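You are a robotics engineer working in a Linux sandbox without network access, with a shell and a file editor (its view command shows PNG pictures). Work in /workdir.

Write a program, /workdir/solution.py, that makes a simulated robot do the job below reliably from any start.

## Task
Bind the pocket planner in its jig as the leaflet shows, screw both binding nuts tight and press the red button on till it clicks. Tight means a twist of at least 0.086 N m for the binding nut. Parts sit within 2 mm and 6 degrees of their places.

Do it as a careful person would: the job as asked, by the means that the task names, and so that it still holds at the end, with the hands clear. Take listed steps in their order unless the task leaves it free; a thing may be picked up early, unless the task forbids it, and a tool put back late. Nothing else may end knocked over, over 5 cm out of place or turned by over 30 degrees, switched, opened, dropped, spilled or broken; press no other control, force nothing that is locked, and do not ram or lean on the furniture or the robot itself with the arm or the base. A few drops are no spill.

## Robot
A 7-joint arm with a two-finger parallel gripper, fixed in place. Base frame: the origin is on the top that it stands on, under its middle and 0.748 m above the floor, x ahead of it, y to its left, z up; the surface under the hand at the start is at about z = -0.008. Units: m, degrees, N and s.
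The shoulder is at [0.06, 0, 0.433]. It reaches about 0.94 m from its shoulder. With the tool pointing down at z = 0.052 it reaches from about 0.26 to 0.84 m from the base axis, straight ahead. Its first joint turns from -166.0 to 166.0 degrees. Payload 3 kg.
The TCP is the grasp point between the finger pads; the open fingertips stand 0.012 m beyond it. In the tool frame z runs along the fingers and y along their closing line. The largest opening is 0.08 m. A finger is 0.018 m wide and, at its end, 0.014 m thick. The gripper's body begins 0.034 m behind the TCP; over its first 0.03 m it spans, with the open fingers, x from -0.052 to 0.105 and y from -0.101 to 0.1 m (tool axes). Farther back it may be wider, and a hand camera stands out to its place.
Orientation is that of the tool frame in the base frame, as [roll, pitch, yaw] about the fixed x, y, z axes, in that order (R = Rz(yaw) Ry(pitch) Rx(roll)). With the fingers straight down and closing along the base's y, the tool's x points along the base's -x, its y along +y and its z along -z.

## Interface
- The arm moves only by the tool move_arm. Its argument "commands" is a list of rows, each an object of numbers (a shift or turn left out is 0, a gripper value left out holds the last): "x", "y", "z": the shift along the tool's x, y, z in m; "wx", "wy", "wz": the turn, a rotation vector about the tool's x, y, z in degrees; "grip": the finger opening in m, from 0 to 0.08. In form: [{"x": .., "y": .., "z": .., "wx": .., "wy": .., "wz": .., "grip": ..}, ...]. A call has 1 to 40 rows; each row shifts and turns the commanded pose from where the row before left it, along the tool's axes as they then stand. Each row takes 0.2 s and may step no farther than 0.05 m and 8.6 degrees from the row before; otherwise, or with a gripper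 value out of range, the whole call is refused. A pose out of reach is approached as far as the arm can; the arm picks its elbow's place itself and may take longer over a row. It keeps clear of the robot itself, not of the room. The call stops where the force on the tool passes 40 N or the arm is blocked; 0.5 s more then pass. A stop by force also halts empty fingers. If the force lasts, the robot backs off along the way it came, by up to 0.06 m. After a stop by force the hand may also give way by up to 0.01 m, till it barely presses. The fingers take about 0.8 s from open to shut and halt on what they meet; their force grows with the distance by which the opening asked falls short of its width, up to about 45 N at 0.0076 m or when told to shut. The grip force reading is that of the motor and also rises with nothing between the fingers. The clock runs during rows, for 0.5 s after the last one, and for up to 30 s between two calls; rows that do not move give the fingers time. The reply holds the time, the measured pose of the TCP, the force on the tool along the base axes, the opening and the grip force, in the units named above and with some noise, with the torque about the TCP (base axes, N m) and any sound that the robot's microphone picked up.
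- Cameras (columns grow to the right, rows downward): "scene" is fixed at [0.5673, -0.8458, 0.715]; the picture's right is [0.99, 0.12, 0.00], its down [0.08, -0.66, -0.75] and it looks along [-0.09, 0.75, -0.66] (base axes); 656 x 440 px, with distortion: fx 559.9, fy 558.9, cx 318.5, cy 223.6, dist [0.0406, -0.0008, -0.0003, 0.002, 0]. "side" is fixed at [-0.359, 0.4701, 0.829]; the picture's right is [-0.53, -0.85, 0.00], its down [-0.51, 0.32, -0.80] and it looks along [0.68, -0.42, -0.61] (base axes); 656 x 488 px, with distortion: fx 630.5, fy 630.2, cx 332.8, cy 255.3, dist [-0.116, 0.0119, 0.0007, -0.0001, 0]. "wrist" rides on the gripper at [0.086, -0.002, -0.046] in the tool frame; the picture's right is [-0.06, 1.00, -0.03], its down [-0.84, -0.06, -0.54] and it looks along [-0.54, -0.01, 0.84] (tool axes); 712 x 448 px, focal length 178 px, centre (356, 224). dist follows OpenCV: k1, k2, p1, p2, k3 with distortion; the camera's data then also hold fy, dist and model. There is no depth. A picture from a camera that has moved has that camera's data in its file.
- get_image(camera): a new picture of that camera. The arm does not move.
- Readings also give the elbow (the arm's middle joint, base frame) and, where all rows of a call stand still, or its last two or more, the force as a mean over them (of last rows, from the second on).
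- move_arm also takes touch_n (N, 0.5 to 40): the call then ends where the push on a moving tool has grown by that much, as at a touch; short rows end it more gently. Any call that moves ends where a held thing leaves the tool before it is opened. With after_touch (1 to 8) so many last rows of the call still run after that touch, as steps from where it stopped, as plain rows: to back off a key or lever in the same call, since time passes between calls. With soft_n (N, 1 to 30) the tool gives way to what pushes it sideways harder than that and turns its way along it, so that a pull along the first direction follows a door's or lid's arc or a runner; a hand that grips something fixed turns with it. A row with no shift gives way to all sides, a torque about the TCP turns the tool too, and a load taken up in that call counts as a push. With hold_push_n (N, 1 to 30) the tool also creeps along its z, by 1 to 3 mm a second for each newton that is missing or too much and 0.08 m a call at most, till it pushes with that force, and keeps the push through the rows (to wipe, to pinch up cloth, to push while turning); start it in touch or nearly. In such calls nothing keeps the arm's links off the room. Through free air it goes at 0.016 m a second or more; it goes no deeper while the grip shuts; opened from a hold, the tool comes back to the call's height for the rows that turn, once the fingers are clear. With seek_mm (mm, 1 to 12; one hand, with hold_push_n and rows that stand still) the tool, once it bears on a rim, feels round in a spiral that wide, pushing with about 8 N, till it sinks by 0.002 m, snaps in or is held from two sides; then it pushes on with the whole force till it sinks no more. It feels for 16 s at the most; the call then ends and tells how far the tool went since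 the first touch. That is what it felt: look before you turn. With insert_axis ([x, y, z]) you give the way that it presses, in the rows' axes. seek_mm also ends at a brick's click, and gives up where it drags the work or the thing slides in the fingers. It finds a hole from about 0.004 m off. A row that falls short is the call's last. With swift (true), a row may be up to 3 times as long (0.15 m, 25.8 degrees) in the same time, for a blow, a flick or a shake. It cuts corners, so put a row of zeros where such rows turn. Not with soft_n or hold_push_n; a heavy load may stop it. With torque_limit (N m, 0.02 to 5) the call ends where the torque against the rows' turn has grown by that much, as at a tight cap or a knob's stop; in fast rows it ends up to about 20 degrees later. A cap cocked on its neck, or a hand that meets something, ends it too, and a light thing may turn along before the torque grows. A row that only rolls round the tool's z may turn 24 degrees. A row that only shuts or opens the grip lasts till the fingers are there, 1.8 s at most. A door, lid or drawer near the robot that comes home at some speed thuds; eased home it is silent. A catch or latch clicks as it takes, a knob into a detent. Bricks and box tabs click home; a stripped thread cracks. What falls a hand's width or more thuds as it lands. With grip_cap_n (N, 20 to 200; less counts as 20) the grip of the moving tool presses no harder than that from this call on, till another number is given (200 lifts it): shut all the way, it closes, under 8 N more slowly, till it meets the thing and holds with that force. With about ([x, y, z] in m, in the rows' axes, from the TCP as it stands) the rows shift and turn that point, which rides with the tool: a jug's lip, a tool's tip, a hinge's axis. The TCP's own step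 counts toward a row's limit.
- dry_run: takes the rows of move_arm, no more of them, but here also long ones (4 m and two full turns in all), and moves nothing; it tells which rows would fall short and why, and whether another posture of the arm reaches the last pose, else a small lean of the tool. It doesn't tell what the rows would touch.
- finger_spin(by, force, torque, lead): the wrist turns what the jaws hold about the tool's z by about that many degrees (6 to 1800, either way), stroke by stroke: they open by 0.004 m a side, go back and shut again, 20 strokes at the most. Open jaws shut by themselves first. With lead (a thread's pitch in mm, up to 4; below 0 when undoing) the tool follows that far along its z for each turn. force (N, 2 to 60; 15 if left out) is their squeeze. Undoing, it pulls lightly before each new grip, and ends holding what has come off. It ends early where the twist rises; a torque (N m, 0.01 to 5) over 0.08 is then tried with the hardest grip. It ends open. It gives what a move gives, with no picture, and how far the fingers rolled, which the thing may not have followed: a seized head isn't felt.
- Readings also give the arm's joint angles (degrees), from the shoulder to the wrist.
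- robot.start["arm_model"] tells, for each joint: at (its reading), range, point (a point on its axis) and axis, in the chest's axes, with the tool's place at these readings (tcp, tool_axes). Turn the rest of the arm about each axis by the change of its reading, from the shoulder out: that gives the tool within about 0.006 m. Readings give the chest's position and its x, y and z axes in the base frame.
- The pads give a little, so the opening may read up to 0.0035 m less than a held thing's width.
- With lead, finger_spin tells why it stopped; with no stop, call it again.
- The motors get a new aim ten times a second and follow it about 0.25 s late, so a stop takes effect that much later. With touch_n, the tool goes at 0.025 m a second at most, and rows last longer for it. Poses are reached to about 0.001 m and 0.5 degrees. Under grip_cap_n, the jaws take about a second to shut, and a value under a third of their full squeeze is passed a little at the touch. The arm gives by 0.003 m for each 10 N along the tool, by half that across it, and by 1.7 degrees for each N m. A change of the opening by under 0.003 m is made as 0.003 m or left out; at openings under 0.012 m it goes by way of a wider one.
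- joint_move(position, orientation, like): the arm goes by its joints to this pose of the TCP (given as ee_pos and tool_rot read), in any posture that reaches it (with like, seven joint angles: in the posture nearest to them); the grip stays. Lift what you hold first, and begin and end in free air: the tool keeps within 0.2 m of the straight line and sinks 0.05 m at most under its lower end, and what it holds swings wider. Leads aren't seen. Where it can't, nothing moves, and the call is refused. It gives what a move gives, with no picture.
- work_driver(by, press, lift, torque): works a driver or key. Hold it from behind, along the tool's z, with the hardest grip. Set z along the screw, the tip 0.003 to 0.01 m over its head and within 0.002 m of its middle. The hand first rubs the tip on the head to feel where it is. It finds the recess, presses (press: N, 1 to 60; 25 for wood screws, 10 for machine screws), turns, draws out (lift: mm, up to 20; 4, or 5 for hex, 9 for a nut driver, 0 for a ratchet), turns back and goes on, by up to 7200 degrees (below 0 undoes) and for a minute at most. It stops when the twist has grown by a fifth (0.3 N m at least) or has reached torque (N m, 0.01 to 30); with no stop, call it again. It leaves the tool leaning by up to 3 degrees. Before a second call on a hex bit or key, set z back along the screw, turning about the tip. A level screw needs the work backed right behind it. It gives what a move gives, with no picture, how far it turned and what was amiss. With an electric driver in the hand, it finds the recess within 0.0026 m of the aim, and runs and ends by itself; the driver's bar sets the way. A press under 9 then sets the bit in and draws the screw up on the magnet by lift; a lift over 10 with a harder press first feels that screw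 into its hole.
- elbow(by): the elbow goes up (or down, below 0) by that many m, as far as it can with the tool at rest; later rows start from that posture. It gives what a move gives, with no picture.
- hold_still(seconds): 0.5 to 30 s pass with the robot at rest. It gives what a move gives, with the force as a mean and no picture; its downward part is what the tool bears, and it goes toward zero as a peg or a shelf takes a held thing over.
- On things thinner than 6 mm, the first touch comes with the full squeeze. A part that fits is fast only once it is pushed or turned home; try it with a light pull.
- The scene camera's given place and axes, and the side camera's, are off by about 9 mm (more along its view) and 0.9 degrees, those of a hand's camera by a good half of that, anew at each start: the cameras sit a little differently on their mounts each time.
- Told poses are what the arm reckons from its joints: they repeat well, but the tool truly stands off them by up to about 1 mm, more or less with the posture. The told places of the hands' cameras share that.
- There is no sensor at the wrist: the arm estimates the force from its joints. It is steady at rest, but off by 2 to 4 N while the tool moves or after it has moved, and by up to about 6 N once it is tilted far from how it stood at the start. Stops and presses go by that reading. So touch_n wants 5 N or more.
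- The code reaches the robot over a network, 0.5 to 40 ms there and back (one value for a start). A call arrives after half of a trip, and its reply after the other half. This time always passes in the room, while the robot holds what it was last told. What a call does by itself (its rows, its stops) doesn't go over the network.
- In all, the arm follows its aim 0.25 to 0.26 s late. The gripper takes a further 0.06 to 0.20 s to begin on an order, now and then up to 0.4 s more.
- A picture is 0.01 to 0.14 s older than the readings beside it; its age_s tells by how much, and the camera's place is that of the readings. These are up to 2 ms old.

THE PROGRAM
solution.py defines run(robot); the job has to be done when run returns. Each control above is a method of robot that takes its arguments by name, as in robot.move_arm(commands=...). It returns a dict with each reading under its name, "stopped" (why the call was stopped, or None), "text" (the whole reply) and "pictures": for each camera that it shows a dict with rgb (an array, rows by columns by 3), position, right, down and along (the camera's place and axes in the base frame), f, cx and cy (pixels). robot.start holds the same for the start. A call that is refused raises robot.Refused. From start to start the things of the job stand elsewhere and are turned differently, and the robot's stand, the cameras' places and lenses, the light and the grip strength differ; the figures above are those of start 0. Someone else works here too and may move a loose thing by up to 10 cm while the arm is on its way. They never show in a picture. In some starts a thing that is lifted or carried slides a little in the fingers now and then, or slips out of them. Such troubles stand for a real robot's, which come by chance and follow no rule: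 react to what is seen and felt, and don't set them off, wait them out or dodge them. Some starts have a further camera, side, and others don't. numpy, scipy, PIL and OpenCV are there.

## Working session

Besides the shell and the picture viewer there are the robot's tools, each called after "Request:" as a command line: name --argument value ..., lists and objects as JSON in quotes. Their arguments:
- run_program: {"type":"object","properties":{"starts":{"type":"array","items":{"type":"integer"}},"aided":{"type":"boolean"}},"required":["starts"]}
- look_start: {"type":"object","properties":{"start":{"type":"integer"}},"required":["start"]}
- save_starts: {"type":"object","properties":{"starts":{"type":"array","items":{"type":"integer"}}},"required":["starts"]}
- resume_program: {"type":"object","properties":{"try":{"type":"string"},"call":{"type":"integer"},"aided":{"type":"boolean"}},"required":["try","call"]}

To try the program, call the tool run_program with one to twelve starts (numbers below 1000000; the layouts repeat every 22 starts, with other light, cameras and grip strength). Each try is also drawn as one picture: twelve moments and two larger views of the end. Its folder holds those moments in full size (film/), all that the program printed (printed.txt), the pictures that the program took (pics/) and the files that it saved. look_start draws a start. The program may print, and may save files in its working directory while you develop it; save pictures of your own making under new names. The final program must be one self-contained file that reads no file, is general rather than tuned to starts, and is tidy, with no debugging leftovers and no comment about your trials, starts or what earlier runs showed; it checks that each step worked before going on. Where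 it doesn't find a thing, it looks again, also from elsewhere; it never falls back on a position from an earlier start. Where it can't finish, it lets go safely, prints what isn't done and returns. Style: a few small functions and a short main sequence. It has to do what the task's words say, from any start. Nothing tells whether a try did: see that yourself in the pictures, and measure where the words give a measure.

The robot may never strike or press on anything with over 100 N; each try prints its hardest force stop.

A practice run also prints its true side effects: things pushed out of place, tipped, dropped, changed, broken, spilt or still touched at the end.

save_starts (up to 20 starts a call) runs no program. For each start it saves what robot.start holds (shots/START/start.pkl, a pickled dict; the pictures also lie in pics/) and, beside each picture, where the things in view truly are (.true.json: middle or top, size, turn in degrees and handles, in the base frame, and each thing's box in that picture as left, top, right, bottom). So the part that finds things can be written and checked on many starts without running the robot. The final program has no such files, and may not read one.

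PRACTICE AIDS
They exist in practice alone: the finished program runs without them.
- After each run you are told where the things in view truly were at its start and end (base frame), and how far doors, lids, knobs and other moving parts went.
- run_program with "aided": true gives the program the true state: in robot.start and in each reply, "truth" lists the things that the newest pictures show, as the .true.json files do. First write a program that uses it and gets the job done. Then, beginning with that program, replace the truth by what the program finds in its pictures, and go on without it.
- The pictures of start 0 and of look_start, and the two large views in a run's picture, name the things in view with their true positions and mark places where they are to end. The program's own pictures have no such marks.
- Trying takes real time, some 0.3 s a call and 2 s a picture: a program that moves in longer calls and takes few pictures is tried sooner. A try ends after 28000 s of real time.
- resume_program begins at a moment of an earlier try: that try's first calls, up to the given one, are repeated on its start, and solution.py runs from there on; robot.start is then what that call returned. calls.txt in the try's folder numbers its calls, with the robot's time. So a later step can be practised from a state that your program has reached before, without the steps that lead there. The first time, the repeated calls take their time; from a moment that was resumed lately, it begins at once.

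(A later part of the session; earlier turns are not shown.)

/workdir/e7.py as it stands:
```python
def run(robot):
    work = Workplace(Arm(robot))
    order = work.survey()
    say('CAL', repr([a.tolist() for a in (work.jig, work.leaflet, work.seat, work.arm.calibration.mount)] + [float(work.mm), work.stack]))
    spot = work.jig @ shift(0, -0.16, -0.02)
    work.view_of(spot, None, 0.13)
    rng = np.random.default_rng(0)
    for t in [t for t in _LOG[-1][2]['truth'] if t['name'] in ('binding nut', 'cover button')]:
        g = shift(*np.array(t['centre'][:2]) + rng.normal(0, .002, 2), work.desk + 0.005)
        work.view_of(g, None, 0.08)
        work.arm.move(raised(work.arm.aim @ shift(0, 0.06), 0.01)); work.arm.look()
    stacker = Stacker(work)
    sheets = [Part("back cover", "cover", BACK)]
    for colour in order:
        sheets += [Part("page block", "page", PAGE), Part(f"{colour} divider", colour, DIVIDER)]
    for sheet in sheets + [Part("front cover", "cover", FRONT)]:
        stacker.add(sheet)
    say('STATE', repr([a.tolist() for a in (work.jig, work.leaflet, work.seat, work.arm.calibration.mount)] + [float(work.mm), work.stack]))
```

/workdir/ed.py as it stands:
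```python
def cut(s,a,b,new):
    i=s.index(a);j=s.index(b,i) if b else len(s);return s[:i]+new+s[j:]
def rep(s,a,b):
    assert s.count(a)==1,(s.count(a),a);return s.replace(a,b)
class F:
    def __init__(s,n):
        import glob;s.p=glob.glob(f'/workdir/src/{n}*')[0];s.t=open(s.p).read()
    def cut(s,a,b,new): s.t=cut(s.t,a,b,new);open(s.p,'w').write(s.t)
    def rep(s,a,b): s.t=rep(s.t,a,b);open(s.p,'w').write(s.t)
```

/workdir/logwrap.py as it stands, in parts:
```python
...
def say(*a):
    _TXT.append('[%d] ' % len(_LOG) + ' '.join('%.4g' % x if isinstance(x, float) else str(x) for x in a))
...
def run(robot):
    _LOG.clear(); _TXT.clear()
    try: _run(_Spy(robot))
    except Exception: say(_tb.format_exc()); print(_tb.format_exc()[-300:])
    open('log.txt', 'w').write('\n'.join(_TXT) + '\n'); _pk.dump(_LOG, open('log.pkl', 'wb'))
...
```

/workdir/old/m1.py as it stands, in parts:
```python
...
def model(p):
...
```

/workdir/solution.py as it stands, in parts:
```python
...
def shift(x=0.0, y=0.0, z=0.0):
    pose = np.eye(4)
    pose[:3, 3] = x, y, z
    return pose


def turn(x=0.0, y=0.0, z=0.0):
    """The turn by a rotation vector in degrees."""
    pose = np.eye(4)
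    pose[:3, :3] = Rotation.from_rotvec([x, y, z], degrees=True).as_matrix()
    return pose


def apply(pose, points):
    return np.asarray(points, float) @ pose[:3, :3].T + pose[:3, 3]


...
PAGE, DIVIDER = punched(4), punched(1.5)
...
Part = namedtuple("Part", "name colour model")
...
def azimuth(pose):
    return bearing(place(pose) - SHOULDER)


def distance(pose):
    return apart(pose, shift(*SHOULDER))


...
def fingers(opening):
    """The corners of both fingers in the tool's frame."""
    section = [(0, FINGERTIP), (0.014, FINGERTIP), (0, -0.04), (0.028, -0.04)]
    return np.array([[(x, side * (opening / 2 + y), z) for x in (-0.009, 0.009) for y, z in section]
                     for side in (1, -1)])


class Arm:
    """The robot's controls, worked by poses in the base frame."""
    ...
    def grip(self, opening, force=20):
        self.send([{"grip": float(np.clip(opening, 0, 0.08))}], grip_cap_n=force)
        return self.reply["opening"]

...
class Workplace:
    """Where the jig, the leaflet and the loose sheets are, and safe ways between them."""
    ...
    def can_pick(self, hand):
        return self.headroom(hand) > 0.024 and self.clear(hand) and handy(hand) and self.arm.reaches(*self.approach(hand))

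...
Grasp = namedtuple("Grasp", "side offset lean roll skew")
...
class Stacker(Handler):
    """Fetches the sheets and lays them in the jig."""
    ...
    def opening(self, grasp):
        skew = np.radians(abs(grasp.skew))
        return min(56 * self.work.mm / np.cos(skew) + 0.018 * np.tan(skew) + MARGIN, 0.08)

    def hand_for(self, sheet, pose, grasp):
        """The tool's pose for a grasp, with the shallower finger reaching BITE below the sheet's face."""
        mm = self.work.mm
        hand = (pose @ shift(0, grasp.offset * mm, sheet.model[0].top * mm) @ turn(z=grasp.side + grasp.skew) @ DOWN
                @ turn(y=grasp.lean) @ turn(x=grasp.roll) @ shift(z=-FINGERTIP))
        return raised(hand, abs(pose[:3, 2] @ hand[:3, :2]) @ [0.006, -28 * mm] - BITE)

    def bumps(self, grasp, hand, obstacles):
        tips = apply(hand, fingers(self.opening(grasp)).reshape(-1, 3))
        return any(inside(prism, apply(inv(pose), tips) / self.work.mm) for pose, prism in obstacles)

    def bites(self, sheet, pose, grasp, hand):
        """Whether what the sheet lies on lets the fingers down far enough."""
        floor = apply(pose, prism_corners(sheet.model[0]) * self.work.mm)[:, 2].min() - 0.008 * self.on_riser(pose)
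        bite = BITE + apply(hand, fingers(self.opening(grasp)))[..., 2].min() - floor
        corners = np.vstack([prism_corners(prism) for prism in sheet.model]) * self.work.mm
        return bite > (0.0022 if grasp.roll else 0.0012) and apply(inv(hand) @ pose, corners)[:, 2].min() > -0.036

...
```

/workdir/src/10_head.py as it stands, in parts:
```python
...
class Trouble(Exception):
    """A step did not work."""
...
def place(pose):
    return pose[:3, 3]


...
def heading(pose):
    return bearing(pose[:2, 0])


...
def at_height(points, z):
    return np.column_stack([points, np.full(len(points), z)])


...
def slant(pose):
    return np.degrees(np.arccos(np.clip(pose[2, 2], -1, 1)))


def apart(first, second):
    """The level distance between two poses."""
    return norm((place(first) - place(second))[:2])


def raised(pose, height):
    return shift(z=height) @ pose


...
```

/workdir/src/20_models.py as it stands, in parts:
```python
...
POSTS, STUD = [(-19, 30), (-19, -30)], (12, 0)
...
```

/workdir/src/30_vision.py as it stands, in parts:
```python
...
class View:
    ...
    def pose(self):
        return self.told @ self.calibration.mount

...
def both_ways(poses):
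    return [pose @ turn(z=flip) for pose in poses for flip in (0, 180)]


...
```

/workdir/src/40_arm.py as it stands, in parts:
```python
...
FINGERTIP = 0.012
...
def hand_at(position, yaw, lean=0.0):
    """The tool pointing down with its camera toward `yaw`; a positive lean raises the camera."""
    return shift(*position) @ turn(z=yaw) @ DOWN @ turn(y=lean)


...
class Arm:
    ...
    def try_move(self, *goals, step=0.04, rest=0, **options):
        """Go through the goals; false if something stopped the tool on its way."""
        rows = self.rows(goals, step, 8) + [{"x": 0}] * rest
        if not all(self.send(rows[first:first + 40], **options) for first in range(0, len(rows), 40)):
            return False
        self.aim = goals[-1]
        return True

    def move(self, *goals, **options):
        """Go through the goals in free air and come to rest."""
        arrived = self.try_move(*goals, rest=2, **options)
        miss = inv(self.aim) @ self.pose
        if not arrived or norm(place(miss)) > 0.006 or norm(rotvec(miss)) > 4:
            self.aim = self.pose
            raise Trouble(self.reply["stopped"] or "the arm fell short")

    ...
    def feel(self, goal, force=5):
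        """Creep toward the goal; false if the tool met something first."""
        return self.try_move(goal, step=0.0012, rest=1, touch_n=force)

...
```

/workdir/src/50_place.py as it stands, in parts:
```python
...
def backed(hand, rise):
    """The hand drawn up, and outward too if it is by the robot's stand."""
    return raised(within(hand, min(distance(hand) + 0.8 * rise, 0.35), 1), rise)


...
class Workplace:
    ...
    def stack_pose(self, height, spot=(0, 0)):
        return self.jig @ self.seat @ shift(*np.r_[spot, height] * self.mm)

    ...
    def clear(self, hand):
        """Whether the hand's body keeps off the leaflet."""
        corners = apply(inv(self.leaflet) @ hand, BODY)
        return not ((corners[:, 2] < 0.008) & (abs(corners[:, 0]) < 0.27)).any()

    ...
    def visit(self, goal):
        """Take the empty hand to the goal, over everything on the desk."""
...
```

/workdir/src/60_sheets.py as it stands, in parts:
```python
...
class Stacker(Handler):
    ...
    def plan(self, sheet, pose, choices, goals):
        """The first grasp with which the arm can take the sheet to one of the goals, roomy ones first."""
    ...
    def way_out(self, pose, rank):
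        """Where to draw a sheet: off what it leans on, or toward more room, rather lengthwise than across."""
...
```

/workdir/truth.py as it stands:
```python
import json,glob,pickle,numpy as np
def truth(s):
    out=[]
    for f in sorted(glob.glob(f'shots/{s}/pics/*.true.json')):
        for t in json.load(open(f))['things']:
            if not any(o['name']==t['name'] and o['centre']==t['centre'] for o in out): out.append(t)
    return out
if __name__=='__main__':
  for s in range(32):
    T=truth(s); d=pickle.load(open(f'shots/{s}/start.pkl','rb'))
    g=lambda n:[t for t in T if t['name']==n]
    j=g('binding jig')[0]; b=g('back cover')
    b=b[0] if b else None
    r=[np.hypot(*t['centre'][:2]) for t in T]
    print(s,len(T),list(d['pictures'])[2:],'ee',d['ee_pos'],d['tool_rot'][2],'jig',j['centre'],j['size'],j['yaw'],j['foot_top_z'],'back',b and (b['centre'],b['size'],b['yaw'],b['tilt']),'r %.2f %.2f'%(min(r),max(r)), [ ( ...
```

View /workdir/tmp/a.png

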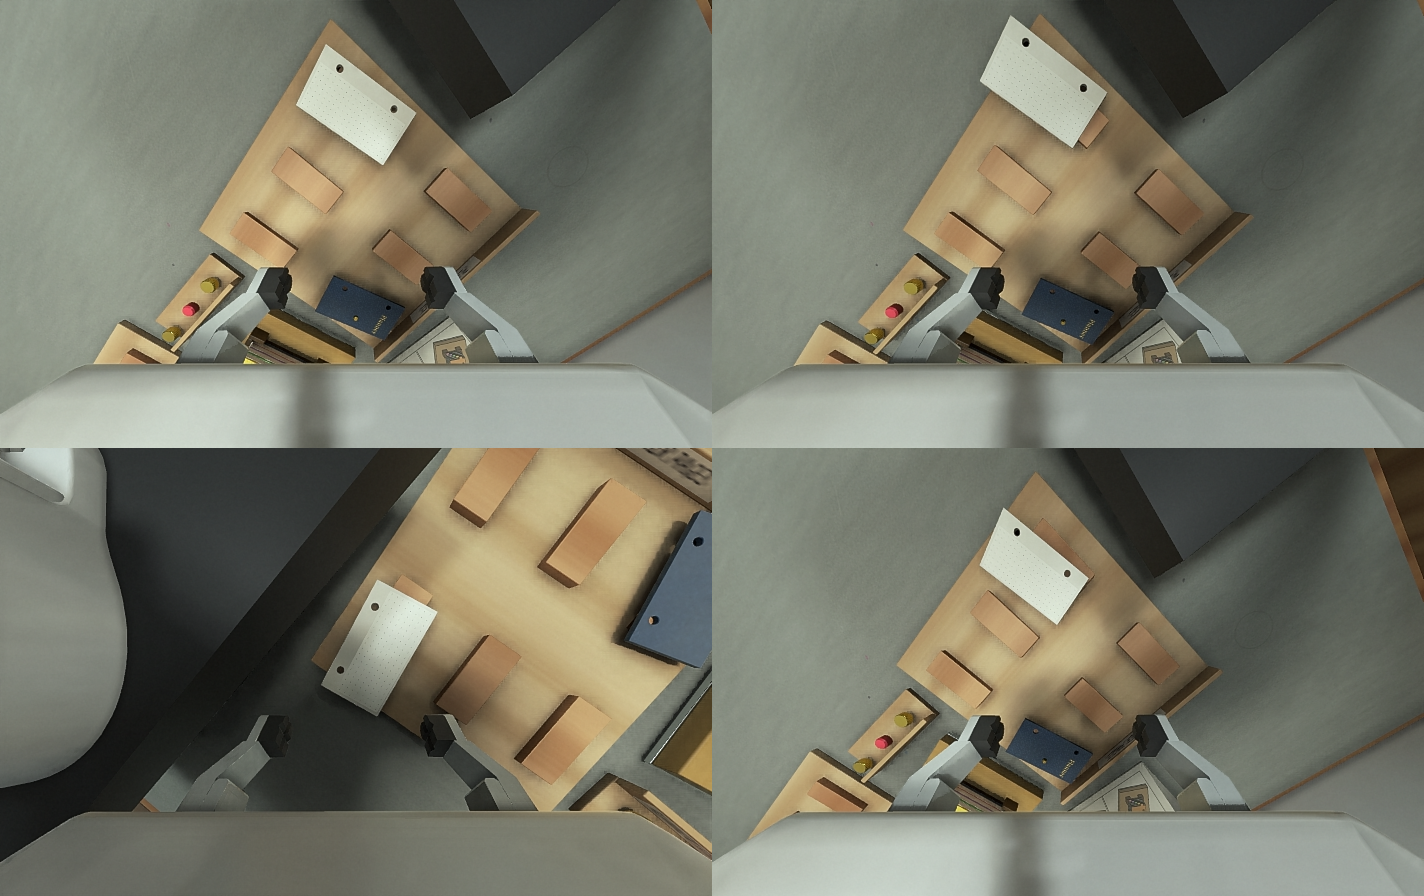

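```bash
cd /workdir && python3 - <<'E'
from ed import F
f=F('60')
f.cut('Grasp = namedtuple','DITHER =','''Grasp = namedtuple("Grasp", "side offset lean roll")
MARGIN, BITE = 0.008, 0.0035


def grasps(stances, rolls):
    """Ways to pinch a sheet across its width, the plainest first. A stance is an offset and a lean toward one end."""
    found = {Grasp(side, end * offset, -end * lean * side // 90, sign * roll)
             for side, (offset, lean), roll, end, sign in product((-90, 90), stances, rolls, (1, -1), (1, -1))}
    return sorted(found, key=lambda g: (g.side / 180 + abs(np.array(g[1:])) @ [0.09, 0.14, 0.5], g))


NEAT_STANCES = [(0, 0), (12, 0), (23, 0), (23, 10), (23, 20)]
NEAT_GRASPS = grasps(NEAT_STANCES, (0, 4, 8, 12))
ROUGH_GRASPS = grasps(NEAT_STANCES + [(42, 0), (42, 10), (42, 20), (42, 35)], (0, 4, 8, 13))
''')
f.cut('    def opening(self, grasp):','    def hand_for','')
f.rep("turn(z=grasp.side + grasp.skew)","turn(z=grasp.side)")
f.rep('''    def bumps(self, grasp, hand, obstacles):
        tips = apply(hand, fingers(self.opening(grasp)).reshape(-1, 3))''','''    def bumps(self, hand, obstacles):
        tips = apply(hand, fingers(self.opening).reshape(-1, 3))''')
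f.rep("apply(hand, fingers(self.opening(grasp)))[..., 2]","apply(hand, fingers(self.opening))[..., 2]")
f.rep("self.bumps(grasp, hand, fixed)","self.bumps(hand, fixed)")
f.rep("self.bumps(*way, loose)","self.bumps(way[1], loose)")
f.rep("self.arm.grip(self.opening(grasp))","self.arm.grip(self.opening)")
f.rep('''            middle = shift(y=grasp.offset * self.work.mm)
            return inv(self.arm.pose) @ found.pose @ middle @ turn(z=grasp.skew) @ inv(middle)''','''            return inv(self.arm.pose) @ found.pose''')
f.rep("        self.spare = []\n","        self.spare, self.opening = [], 56 * work.mm + MARGIN\n")
E
python3 - <<'E'
from truth import *
out=[]
for s in range(22):
    for t in truth(s):
        if t['name'] in ('binding jig','binding nut','cover button'): continue
        r=np.hypot(t['centre'][0]-.06,t['centre'][1])
        if r<.28 or r>.775: out.append((s,t['name'][:5],t['centre'][0],t['centre'][1],t['foot_top_z'][0],t['yaw']))
print(len(out),[len(truth(s)) for s in range(22)])
open('e8.py','w').write('''def run(robot):
    arm = Arm(robot); work = Workplace(arm); st = Stacker(work)
    work.leaflet = shift(z=-5)
    sheet = Part('p', 'page', PAGE)
    def ok(pose, gs):
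        for g in gs:
            h = st.hand_for(sheet, pose, g)
            if st.bites(sheet, pose, g, h) and work.can_pick(h): return tuple(g)
    for s, n, x, y, z, yaw in %r:
        work.jig = shift(z=z - .017 + .028); pose = shift(x, y, z) @ turn(z=yaw)
        a = ok(pose, NEAT_GRASPS); b = a or ok(pose, ROUGH_GRASPS)
        c = None if b else [[(d, ok(pose @ turn(z=ang) @ shift(d / 1e3) @ turn(z=-ang), grasps([(42, 0), (42, 20)], (0, 4)))) for d in (20, 35)] for ang in (0, 90, 180, 270)]
        say(s, n, (x, y), 'r%%.3f' %% distance(pose), 'yaw', yaw, 'rel', round((yaw + 90 - azimuth(pose) + 90) %% 180 - 90), 'neat' if a else 'ROUGH' if b else 'NONE', b, c and [(ang, [d for d, g in e if g]) for ang, e in zip((0, 90, 180, 270), c)])


'''%out)
E
cat src/[0-8]*.py e8.py logwrap.py > solution.py
```

```text
62 [16, 16, 16, 16, 16, 16, 16, 16, 16, 16, 16, 16, 16, 16, 16, 16, 16, 16, 16, 16, 16, 16]
```

Request:
run_program --starts '[0]' --aided true

```text
start 0: the program ran to its end; ended at 10 s after 435 calls; force stops 0; side effects: none; picture: runs/028_start0/film.png
truly, at the start (base frame, m): binding jig middle [0.551, -0.026, 0.008], turned 133.0 degrees; back cover middle [0.308, -0.072, 0.025], turned 53.0 degrees; page block middle [0.742, -0.358, 0.011], turned 9.0 degrees; pink divider middle [0.805, -0.227, 0.009], turned 124.0 degrees; page block middle [0.387, 0.143, 0.011], turned -52.0 degrees; purple divider middle [0.721, -0.189, 0.009], turned 145.0 degrees; page block middle [0.457, 0.074, 0.011], turned -54.0 degrees; green divider middle [0.646, -0.144, 0.009], turned 151.0 degrees; page block middle [0.32, 0.198, 0.011], turned -53.0 degrees; yellow divider middle [0.654, -0.32, 0.009], turned 175.0 degrees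; page block middle [0.214, 0.089, 0.011], turned -51.0 degrees; orange divider middle [0.573, -0.269, 0.009], turned 143.0 degrees; front cover middle [0.282, 0.034, 0.012], turned 122.0 degrees; binding nut middle [0.403, -0.189, 0.005], turned 105.0 degrees; binding nut middle [0.479, -0.206, 0.005], turned 70.0 degrees; cover button middle [0.435, -0.199, 0.004], turned 132.0 degrees
truly, at the end (base frame, m): binding jig middle [0.551, -0.026, 0.008], turned 133.0 degrees; back cover middle [0.308, -0.072, 0.025], turned 53.0 degrees; page block middle [0.742, -0.358, 0.011], turned 9.0 degrees; pink divider middle [0.805, -0.227, 0.009], turned 124.0 degrees; page block middle [0.387, 0.143, 0.011], turned -52.0 degrees; purple divider middle [0.721, -0.189, 0.009], turned 145.0 degrees; page block middle [0.457, 0.074, 0.011], turned -54.0 degrees; green divider middle [0.646, -0.144, 0.009], turned 151.0 degrees; page block middle [0.32, 0.198, 0.011], turned -53.0 degrees; yellow divider middle [0.654, -0.32, 0.009], turned 175.0 degrees; page block middle [0.214, 0.089, 0.011], turned -51.0 degrees; orange divider middle [0.573, -0.269, 0.009], turned 143.0 degrees; front cover middle [0.282, 0.034, 0.012], turned 122.0 degrees; binding nut middle [0.403, -0.189, 0.005], turned 105.0 degrees; binding nut middle [0.479, -0.206, 0.005], turned 70.0 degrees; cover button middle [0.435, -0.199, 0.004], turned 132.0 degrees
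```

```bash
cd /workdir && cut -d' ' -f2- runs/028_start0/log.txt | sed 's/ None$//; s/, /,/g'
```

```text
0 back  (0.308,-0.072) r0.258 yaw 53 rel -21 neat (-90,0,0,0)
0 pink  (0.805,-0.227) r0.779 yaw 124 rel 51 neat (90,12,0,0)
0 page  (0.214,0.089) r0.178 yaw -51 rel 9 neat (-90,23,10,0)
0 front (0.282,0.034) r0.225 yaw 122 rel 23 neat (-90,-23,0,0)
1 back  (0.264,-0.076) r0.218 yaw 119 rel 49 neat (-90,-12,0,4)
1 page  (0.227,0.094) r0.192 yaw 120 rel 1 neat (-90,-23,-10,0)
1 front (0.271,0.021) r0.212 yaw -54 rel 30 neat (-90,12,0,-4)
2 page  (0.193,-0.192) r0.234 yaw 81 rel 46 neat (-90,0,0,4)
2 purpl (0.237,-0.035) r0.180 yaw -105 rel -4 neat (-90,23,10,0)
2 green (0.219,-0.109) r0.193 yaw 80 rel 24 neat (-90,-23,-10,0)
3 back  (0.25,0.186) r0.266 yaw 161 rel 27 neat (-90,0,0,0)
3 page  (0.057,0.258) r0.258 yaw -171 rel 8 neat (90,-23,20,-4)
3 page  (0.155,0.251) r0.268 yaw 172 rel 13 neat (-90,-23,0,0)
4 page  (0.789,0.299) r0.788 yaw 8 rel 76 neat (-90,-12,0,4)
4 yello (0.773,0.431) r0.833 yaw -176 rel 63 NONE None [(0,[20,35]),(90,[35]),(180,[]),(270,[])]
5 page  (0.217,-0.762) r0.778 yaw 115 rel -77 neat (-90,-12,0,0)
5 page  (0.228,-0.101) r0.196 yaw 99 rel 40 neat (-90,-23,-10,0)
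5 orang (0.346,-0.754) r0.806 yaw 102 rel 81 NONE None [(0,[20,35]),(90,[]),(180,[]),(270,[])]
5 front (0.238,-0.189) r0.260 yaw 106 rel 63 neat (-90,0,0,0)
6 page  (0.213,0.018) r0.154 yaw -100 rel -17 neat (-90,23,20,0)
6 purpl (0.192,0.191) r0.232 yaw -91 rel -56 neat (90,23,0,0)
6 green (0.203,0.108) r0.179 yaw 82 rel -45 neat (-90,-23,-20,0)
7 back  (0.317,-0.105) r0.278 yaw 166 rel -82 neat (-90,0,0,0)
7 page  (0.225,0.055) r0.174 yaw 140 rel 32 neat (-90,-23,-10,0)
7 page  (0.289,0.006) r0.229 yaw 134 rel 42 neat (-90,0,0,4)
8 back  (0.243,-0.081) r0.200 yaw -136 rel -22 neat (-90,23,10,0)
8 page  (0.244,0.018) r0.185 yaw -88 rel -4 neat (-90,23,10,0)
8 front (0.255,0.092) r0.216 yaw -82 rel -17 neat (-90,12,0,4)
10 pink  (0.806,0.314) r0.809 yaw 174 rel 61 neat (-90,23,20,0)
10 page  (0.131,0.25) r0.260 yaw -178 rel 18 neat (-90,-23,0,0)
11 green (0.173,-0.16) r0.196 yaw 46 rel 11 neat (-90,-23,-10,0)
11 page  (0.112,-0.218) r0.224 yaw 29 rel 16 neat (-90,-23,0,0)
11 yello (0.243,-0.108) r0.212 yaw 41 rel -18 neat (-90,-23,-10,0)
12 page  (0.822,0.207) r0.790 yaw -12 rel 63 neat (-90,-12,0,4)
12 page  (0.19,0.142) r0.193 yaw 15 rel 57 NONE None [(0,[]),(90,[]),(180,[]),(270,[])]
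12 yello (0.808,0.338) r0.821 yaw 30 rel -84 NONE None [(0,[]),(90,[]),(180,[35]),(270,[])]
12 page  (0.276,0.158) r0.268 yaw -167 rel 67 neat (-90,0,0,0)
13 page  (0.172,0.173) r0.206 yaw -10 rel 23 ROUGH (-90,42,20,0)
13 yello (0.827,0.233) r0.802 yaw -2 rel 71 neat (-90,-23,-10,4)
13 page  (0.26,0.171) r0.263 yaw 178 rel 47 neat (-90,0,0,0)
14 page  (0.069,0.245) r0.245 yaw -170 rel 12 ROUGH (90,-42,20,0)
14 yello (0.712,0.444) r0.789 yaw 161 rel 37 neat (-90,23,0,0)
14 page  (0.163,0.254) r0.274 yaw -148 rel 54 neat (90,-23,10,0)
15 green (0.794,-0.269) r0.782 yaw -7 rel -77 neat (-90,0,0,4)
15 page  (0.236,0.123) r0.215 yaw 126 rel 1 neat (-90,-23,-10,0)
15 front (0.296,0.049) r0.241 yaw 134 rel 32 neat (-90,0,0,0)
16 page  (0.031,0.26) r0.262 yaw -10 rel -16 ROUGH (-90,42,35,0)
16 page  (0.125,0.267) r0.275 yaw 10 rel 24 neat (90,12,0,-4)
17 back  (0.314,-0.061) r0.261 yaw 156 rel 80 neat (-90,0,0,0)
17 page  (0.288,0.041) r0.232 yaw -56 rel 24 neat (-90,12,0,0)
17 front (0.226,0.107) r0.197 yaw 123 rel 0 neat (-90,-23,-10,0)
18 page  (0.176,0.189) r0.222 yaw -9 rel 23 neat (-90,23,20,0)
18 page  (0.845,0.104) r0.792 yaw 21 rel -77 neat (-90,12,0,4)
18 orang (0.809,0.226) r0.782 yaw 18 rel -89 neat (-90,0,0,4)
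18 front (0.263,0.178) r0.270 yaw -9 rel 40 neat (-90,0,0,0)
19 page  (0.071,0.262) r0.262 yaw -8 rel -6 neat (-90,23,20,0)
20 purpl (0.249,0.037) r0.193 yaw -69 rel 10 neat (-90,23,10,0)
20 green (0.219,0.114) r0.196 yaw -73 rel -19 neat (-90,23,10,0)
20 page  (0.272,-0.046) r0.217 yaw -56 rel 46 neat (-90,0,0,-4)
21 purpl (0.269,0.163) r0.265 yaw -92 rel -40 neat (-90,0,0,0)
21 green (0.268,0.075) r0.221 yaw 87 rel -23 neat (-90,-12,0,-4)
21 page  (0.26,-0.01) r0.200 yaw 86 rel -1 neat (-90,-23,-10,0)
```

```bash
cd /workdir && python3 - <<'E'
from ed import F
f=F('10'); f.rep("from itertools import product","from itertools import chain, islice, product")
f=F('60')
f.cut('    def way_out(self','    def see_held','''    def ways_out(self, sheet, pose):
        """Pulls that may free a sheet: off what it leans on, to where it can be pinched, or toward more room."""
        work, leaning = self.work, slant(pose) > 13
        things = [work.jig @ shift(x, y) for x, y in product((-0.04, 0.04), (-0.13, -0.05, 0.05))]
        things += [other for _, other in work.loose]

        def merit(way):
            spot = shift(*0.03 * way) @ pose
            room = min(distance(spot) - 0.24, 0.8 - distance(spot), (inv(work.leaflet) @ spot)[2, 3],
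                       *(apart(spot, thing) for thing in things))
            return room - 0.012 * abs(way @ pose[:3, 0]) + 0.1 * leaning * way @ pose[:3, 2]

        ways = sorted((turn(z=heading(pose) + angle)[:3, 0] for angle in range(0, 360, 90)), key=merit, reverse=True)
        for length, way in product(() if leaning else (0.008, 0.03, 0.06), ways[:3]):
            if self.plan(sheet, shift(*length * way) @ pose, ROUGH_GRASPS, both_ways(self.spare) + [work.stack_pose(0)]):
                yield (min(length, 0.032) + 0.003) * way
        yield from [0.033 * way for way in ways[:3]] * 4

    def drag(self, sheet, pose, pull):
        """Draw a sheet that can't be pinched along with the shut fingertips."""
        work, arm, steep = self.work, self.arm, slant(pose) > 28
        spots = apply(pose, at_height(list(product((0, -20, 20), (0, -20, 20, -40, 40))), sheet.model[0].top) * work.mm)
        spots = [spot for spot in spots if all(apart(shift(*spot), work.stack_pose(0, post)) > 0.021 for post in POSTS)]
        spots.sort(key=lambda spot: norm(spot - place(pose)) - 3 * spot[2] * steep)
        for spot in spots:
            hands = [hand_at(spot, heading(pose) + yaw, lean) @ shift(0.009 * np.sign(lean), 0, -FINGERTIP)
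                     for lean, yaw in product((0, -10, 15, -20, 30), range(-90, 270, 30))]
            for hand in sorted(hands, key=strain):
                if work.can_pick(raised(hand, -0.006)) and work.can_pick(shift(*pull) @ raised(hand, -0.006)):
                    say('  drag', apply(inv(pose), spot) * 1e3, pull @ pose[:3, :2] * 1e3, 180 - slant(hand), heading(hand) - heading(pose), 'tilt', np.degrees(pose[2, :2]), 'z', (pose[2, 3] - self.work.desk) / self.work.mm)
                    work.visit(backed(hand, 0.04))
                    arm.grip(0)
                    arm.move(raised(hand, 0.008 + 0.02 * steep), step=0.01)
                    arm.feel(raised(hand, -0.04), 10 if steep else 5)
                    arm.try_move(shift(*pull) @ arm.aim, step=0.002, hold_push_n=4)
                    arm.aim = arm.pose
                    arm.try_move(raised(arm.aim, 0.015), backed(arm.aim, 0.05))
                    return self.blocked.clear()
        raise Trouble(f"the {sheet.name} is out of reach")

''')
f.rep('''                pull = self.way_out(pose, sum(apart(pose, earlier) < 0.008 for earlier in dragged))
                self.drag(sheet, pose, pull)
''','''                tries = sum(apart(pose, earlier) < 0.004 for earlier in dragged)
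                self.drag(sheet, pose, next(islice(self.ways_out(sheet, pose), tries, None)))
''')
f=F('10'); f.rep("chain, islice","islice")
f=F('40'); f.rep('''def fingers(opening):''','''def strain(hand):
    """By how many centimetres the wrist is nearer to the robot or farther from it than is comfortable."""
    return max(round(100 * abs(distance(hand @ shift(z=-0.2)) - 0.52)) - 22, 0)


def fingers(opening):''')
E
python3 - <<'E'
from dv import *
h=hand_at([0,0,0],0,30)@shift(0.009,0,-FINGERTIP); print(apply(h,[(0.009,0,.012),(-0.009,0,.012)])*1e3)
E
```

```text
[[15.588  0.     9.   ]
 [ 0.     0.     0.   ]]
```

```bash
cd /workdir && cat src/[0-8]*.py e7.py logwrap.py > solution.py; python3 - <<'E'
import ast,builtins
src=open('solution.py').read();t=ast.parse(src)
names={n.id for n in ast.walk(t) if isinstance(n,ast.Name) and isinstance(n.ctx,ast.Store)}|{n.name for n in ast.walk(t) if isinstance(n,(ast.FunctionDef,ast.ClassDef,ast.ExceptHandler))}|{a.arg for a in ast.walk(t) if isinstance(a,ast.arg)}|{(a.asname or a.name) for a in ast.walk(t) if isinstance(a,ast.alias)}|set(dir(builtins))
print({n.id for n in ast.walk(t) if isinstance(n,ast.Name)}-names)
E
grep -n "skew\|opening(" solution.py
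```

```text
set()
```

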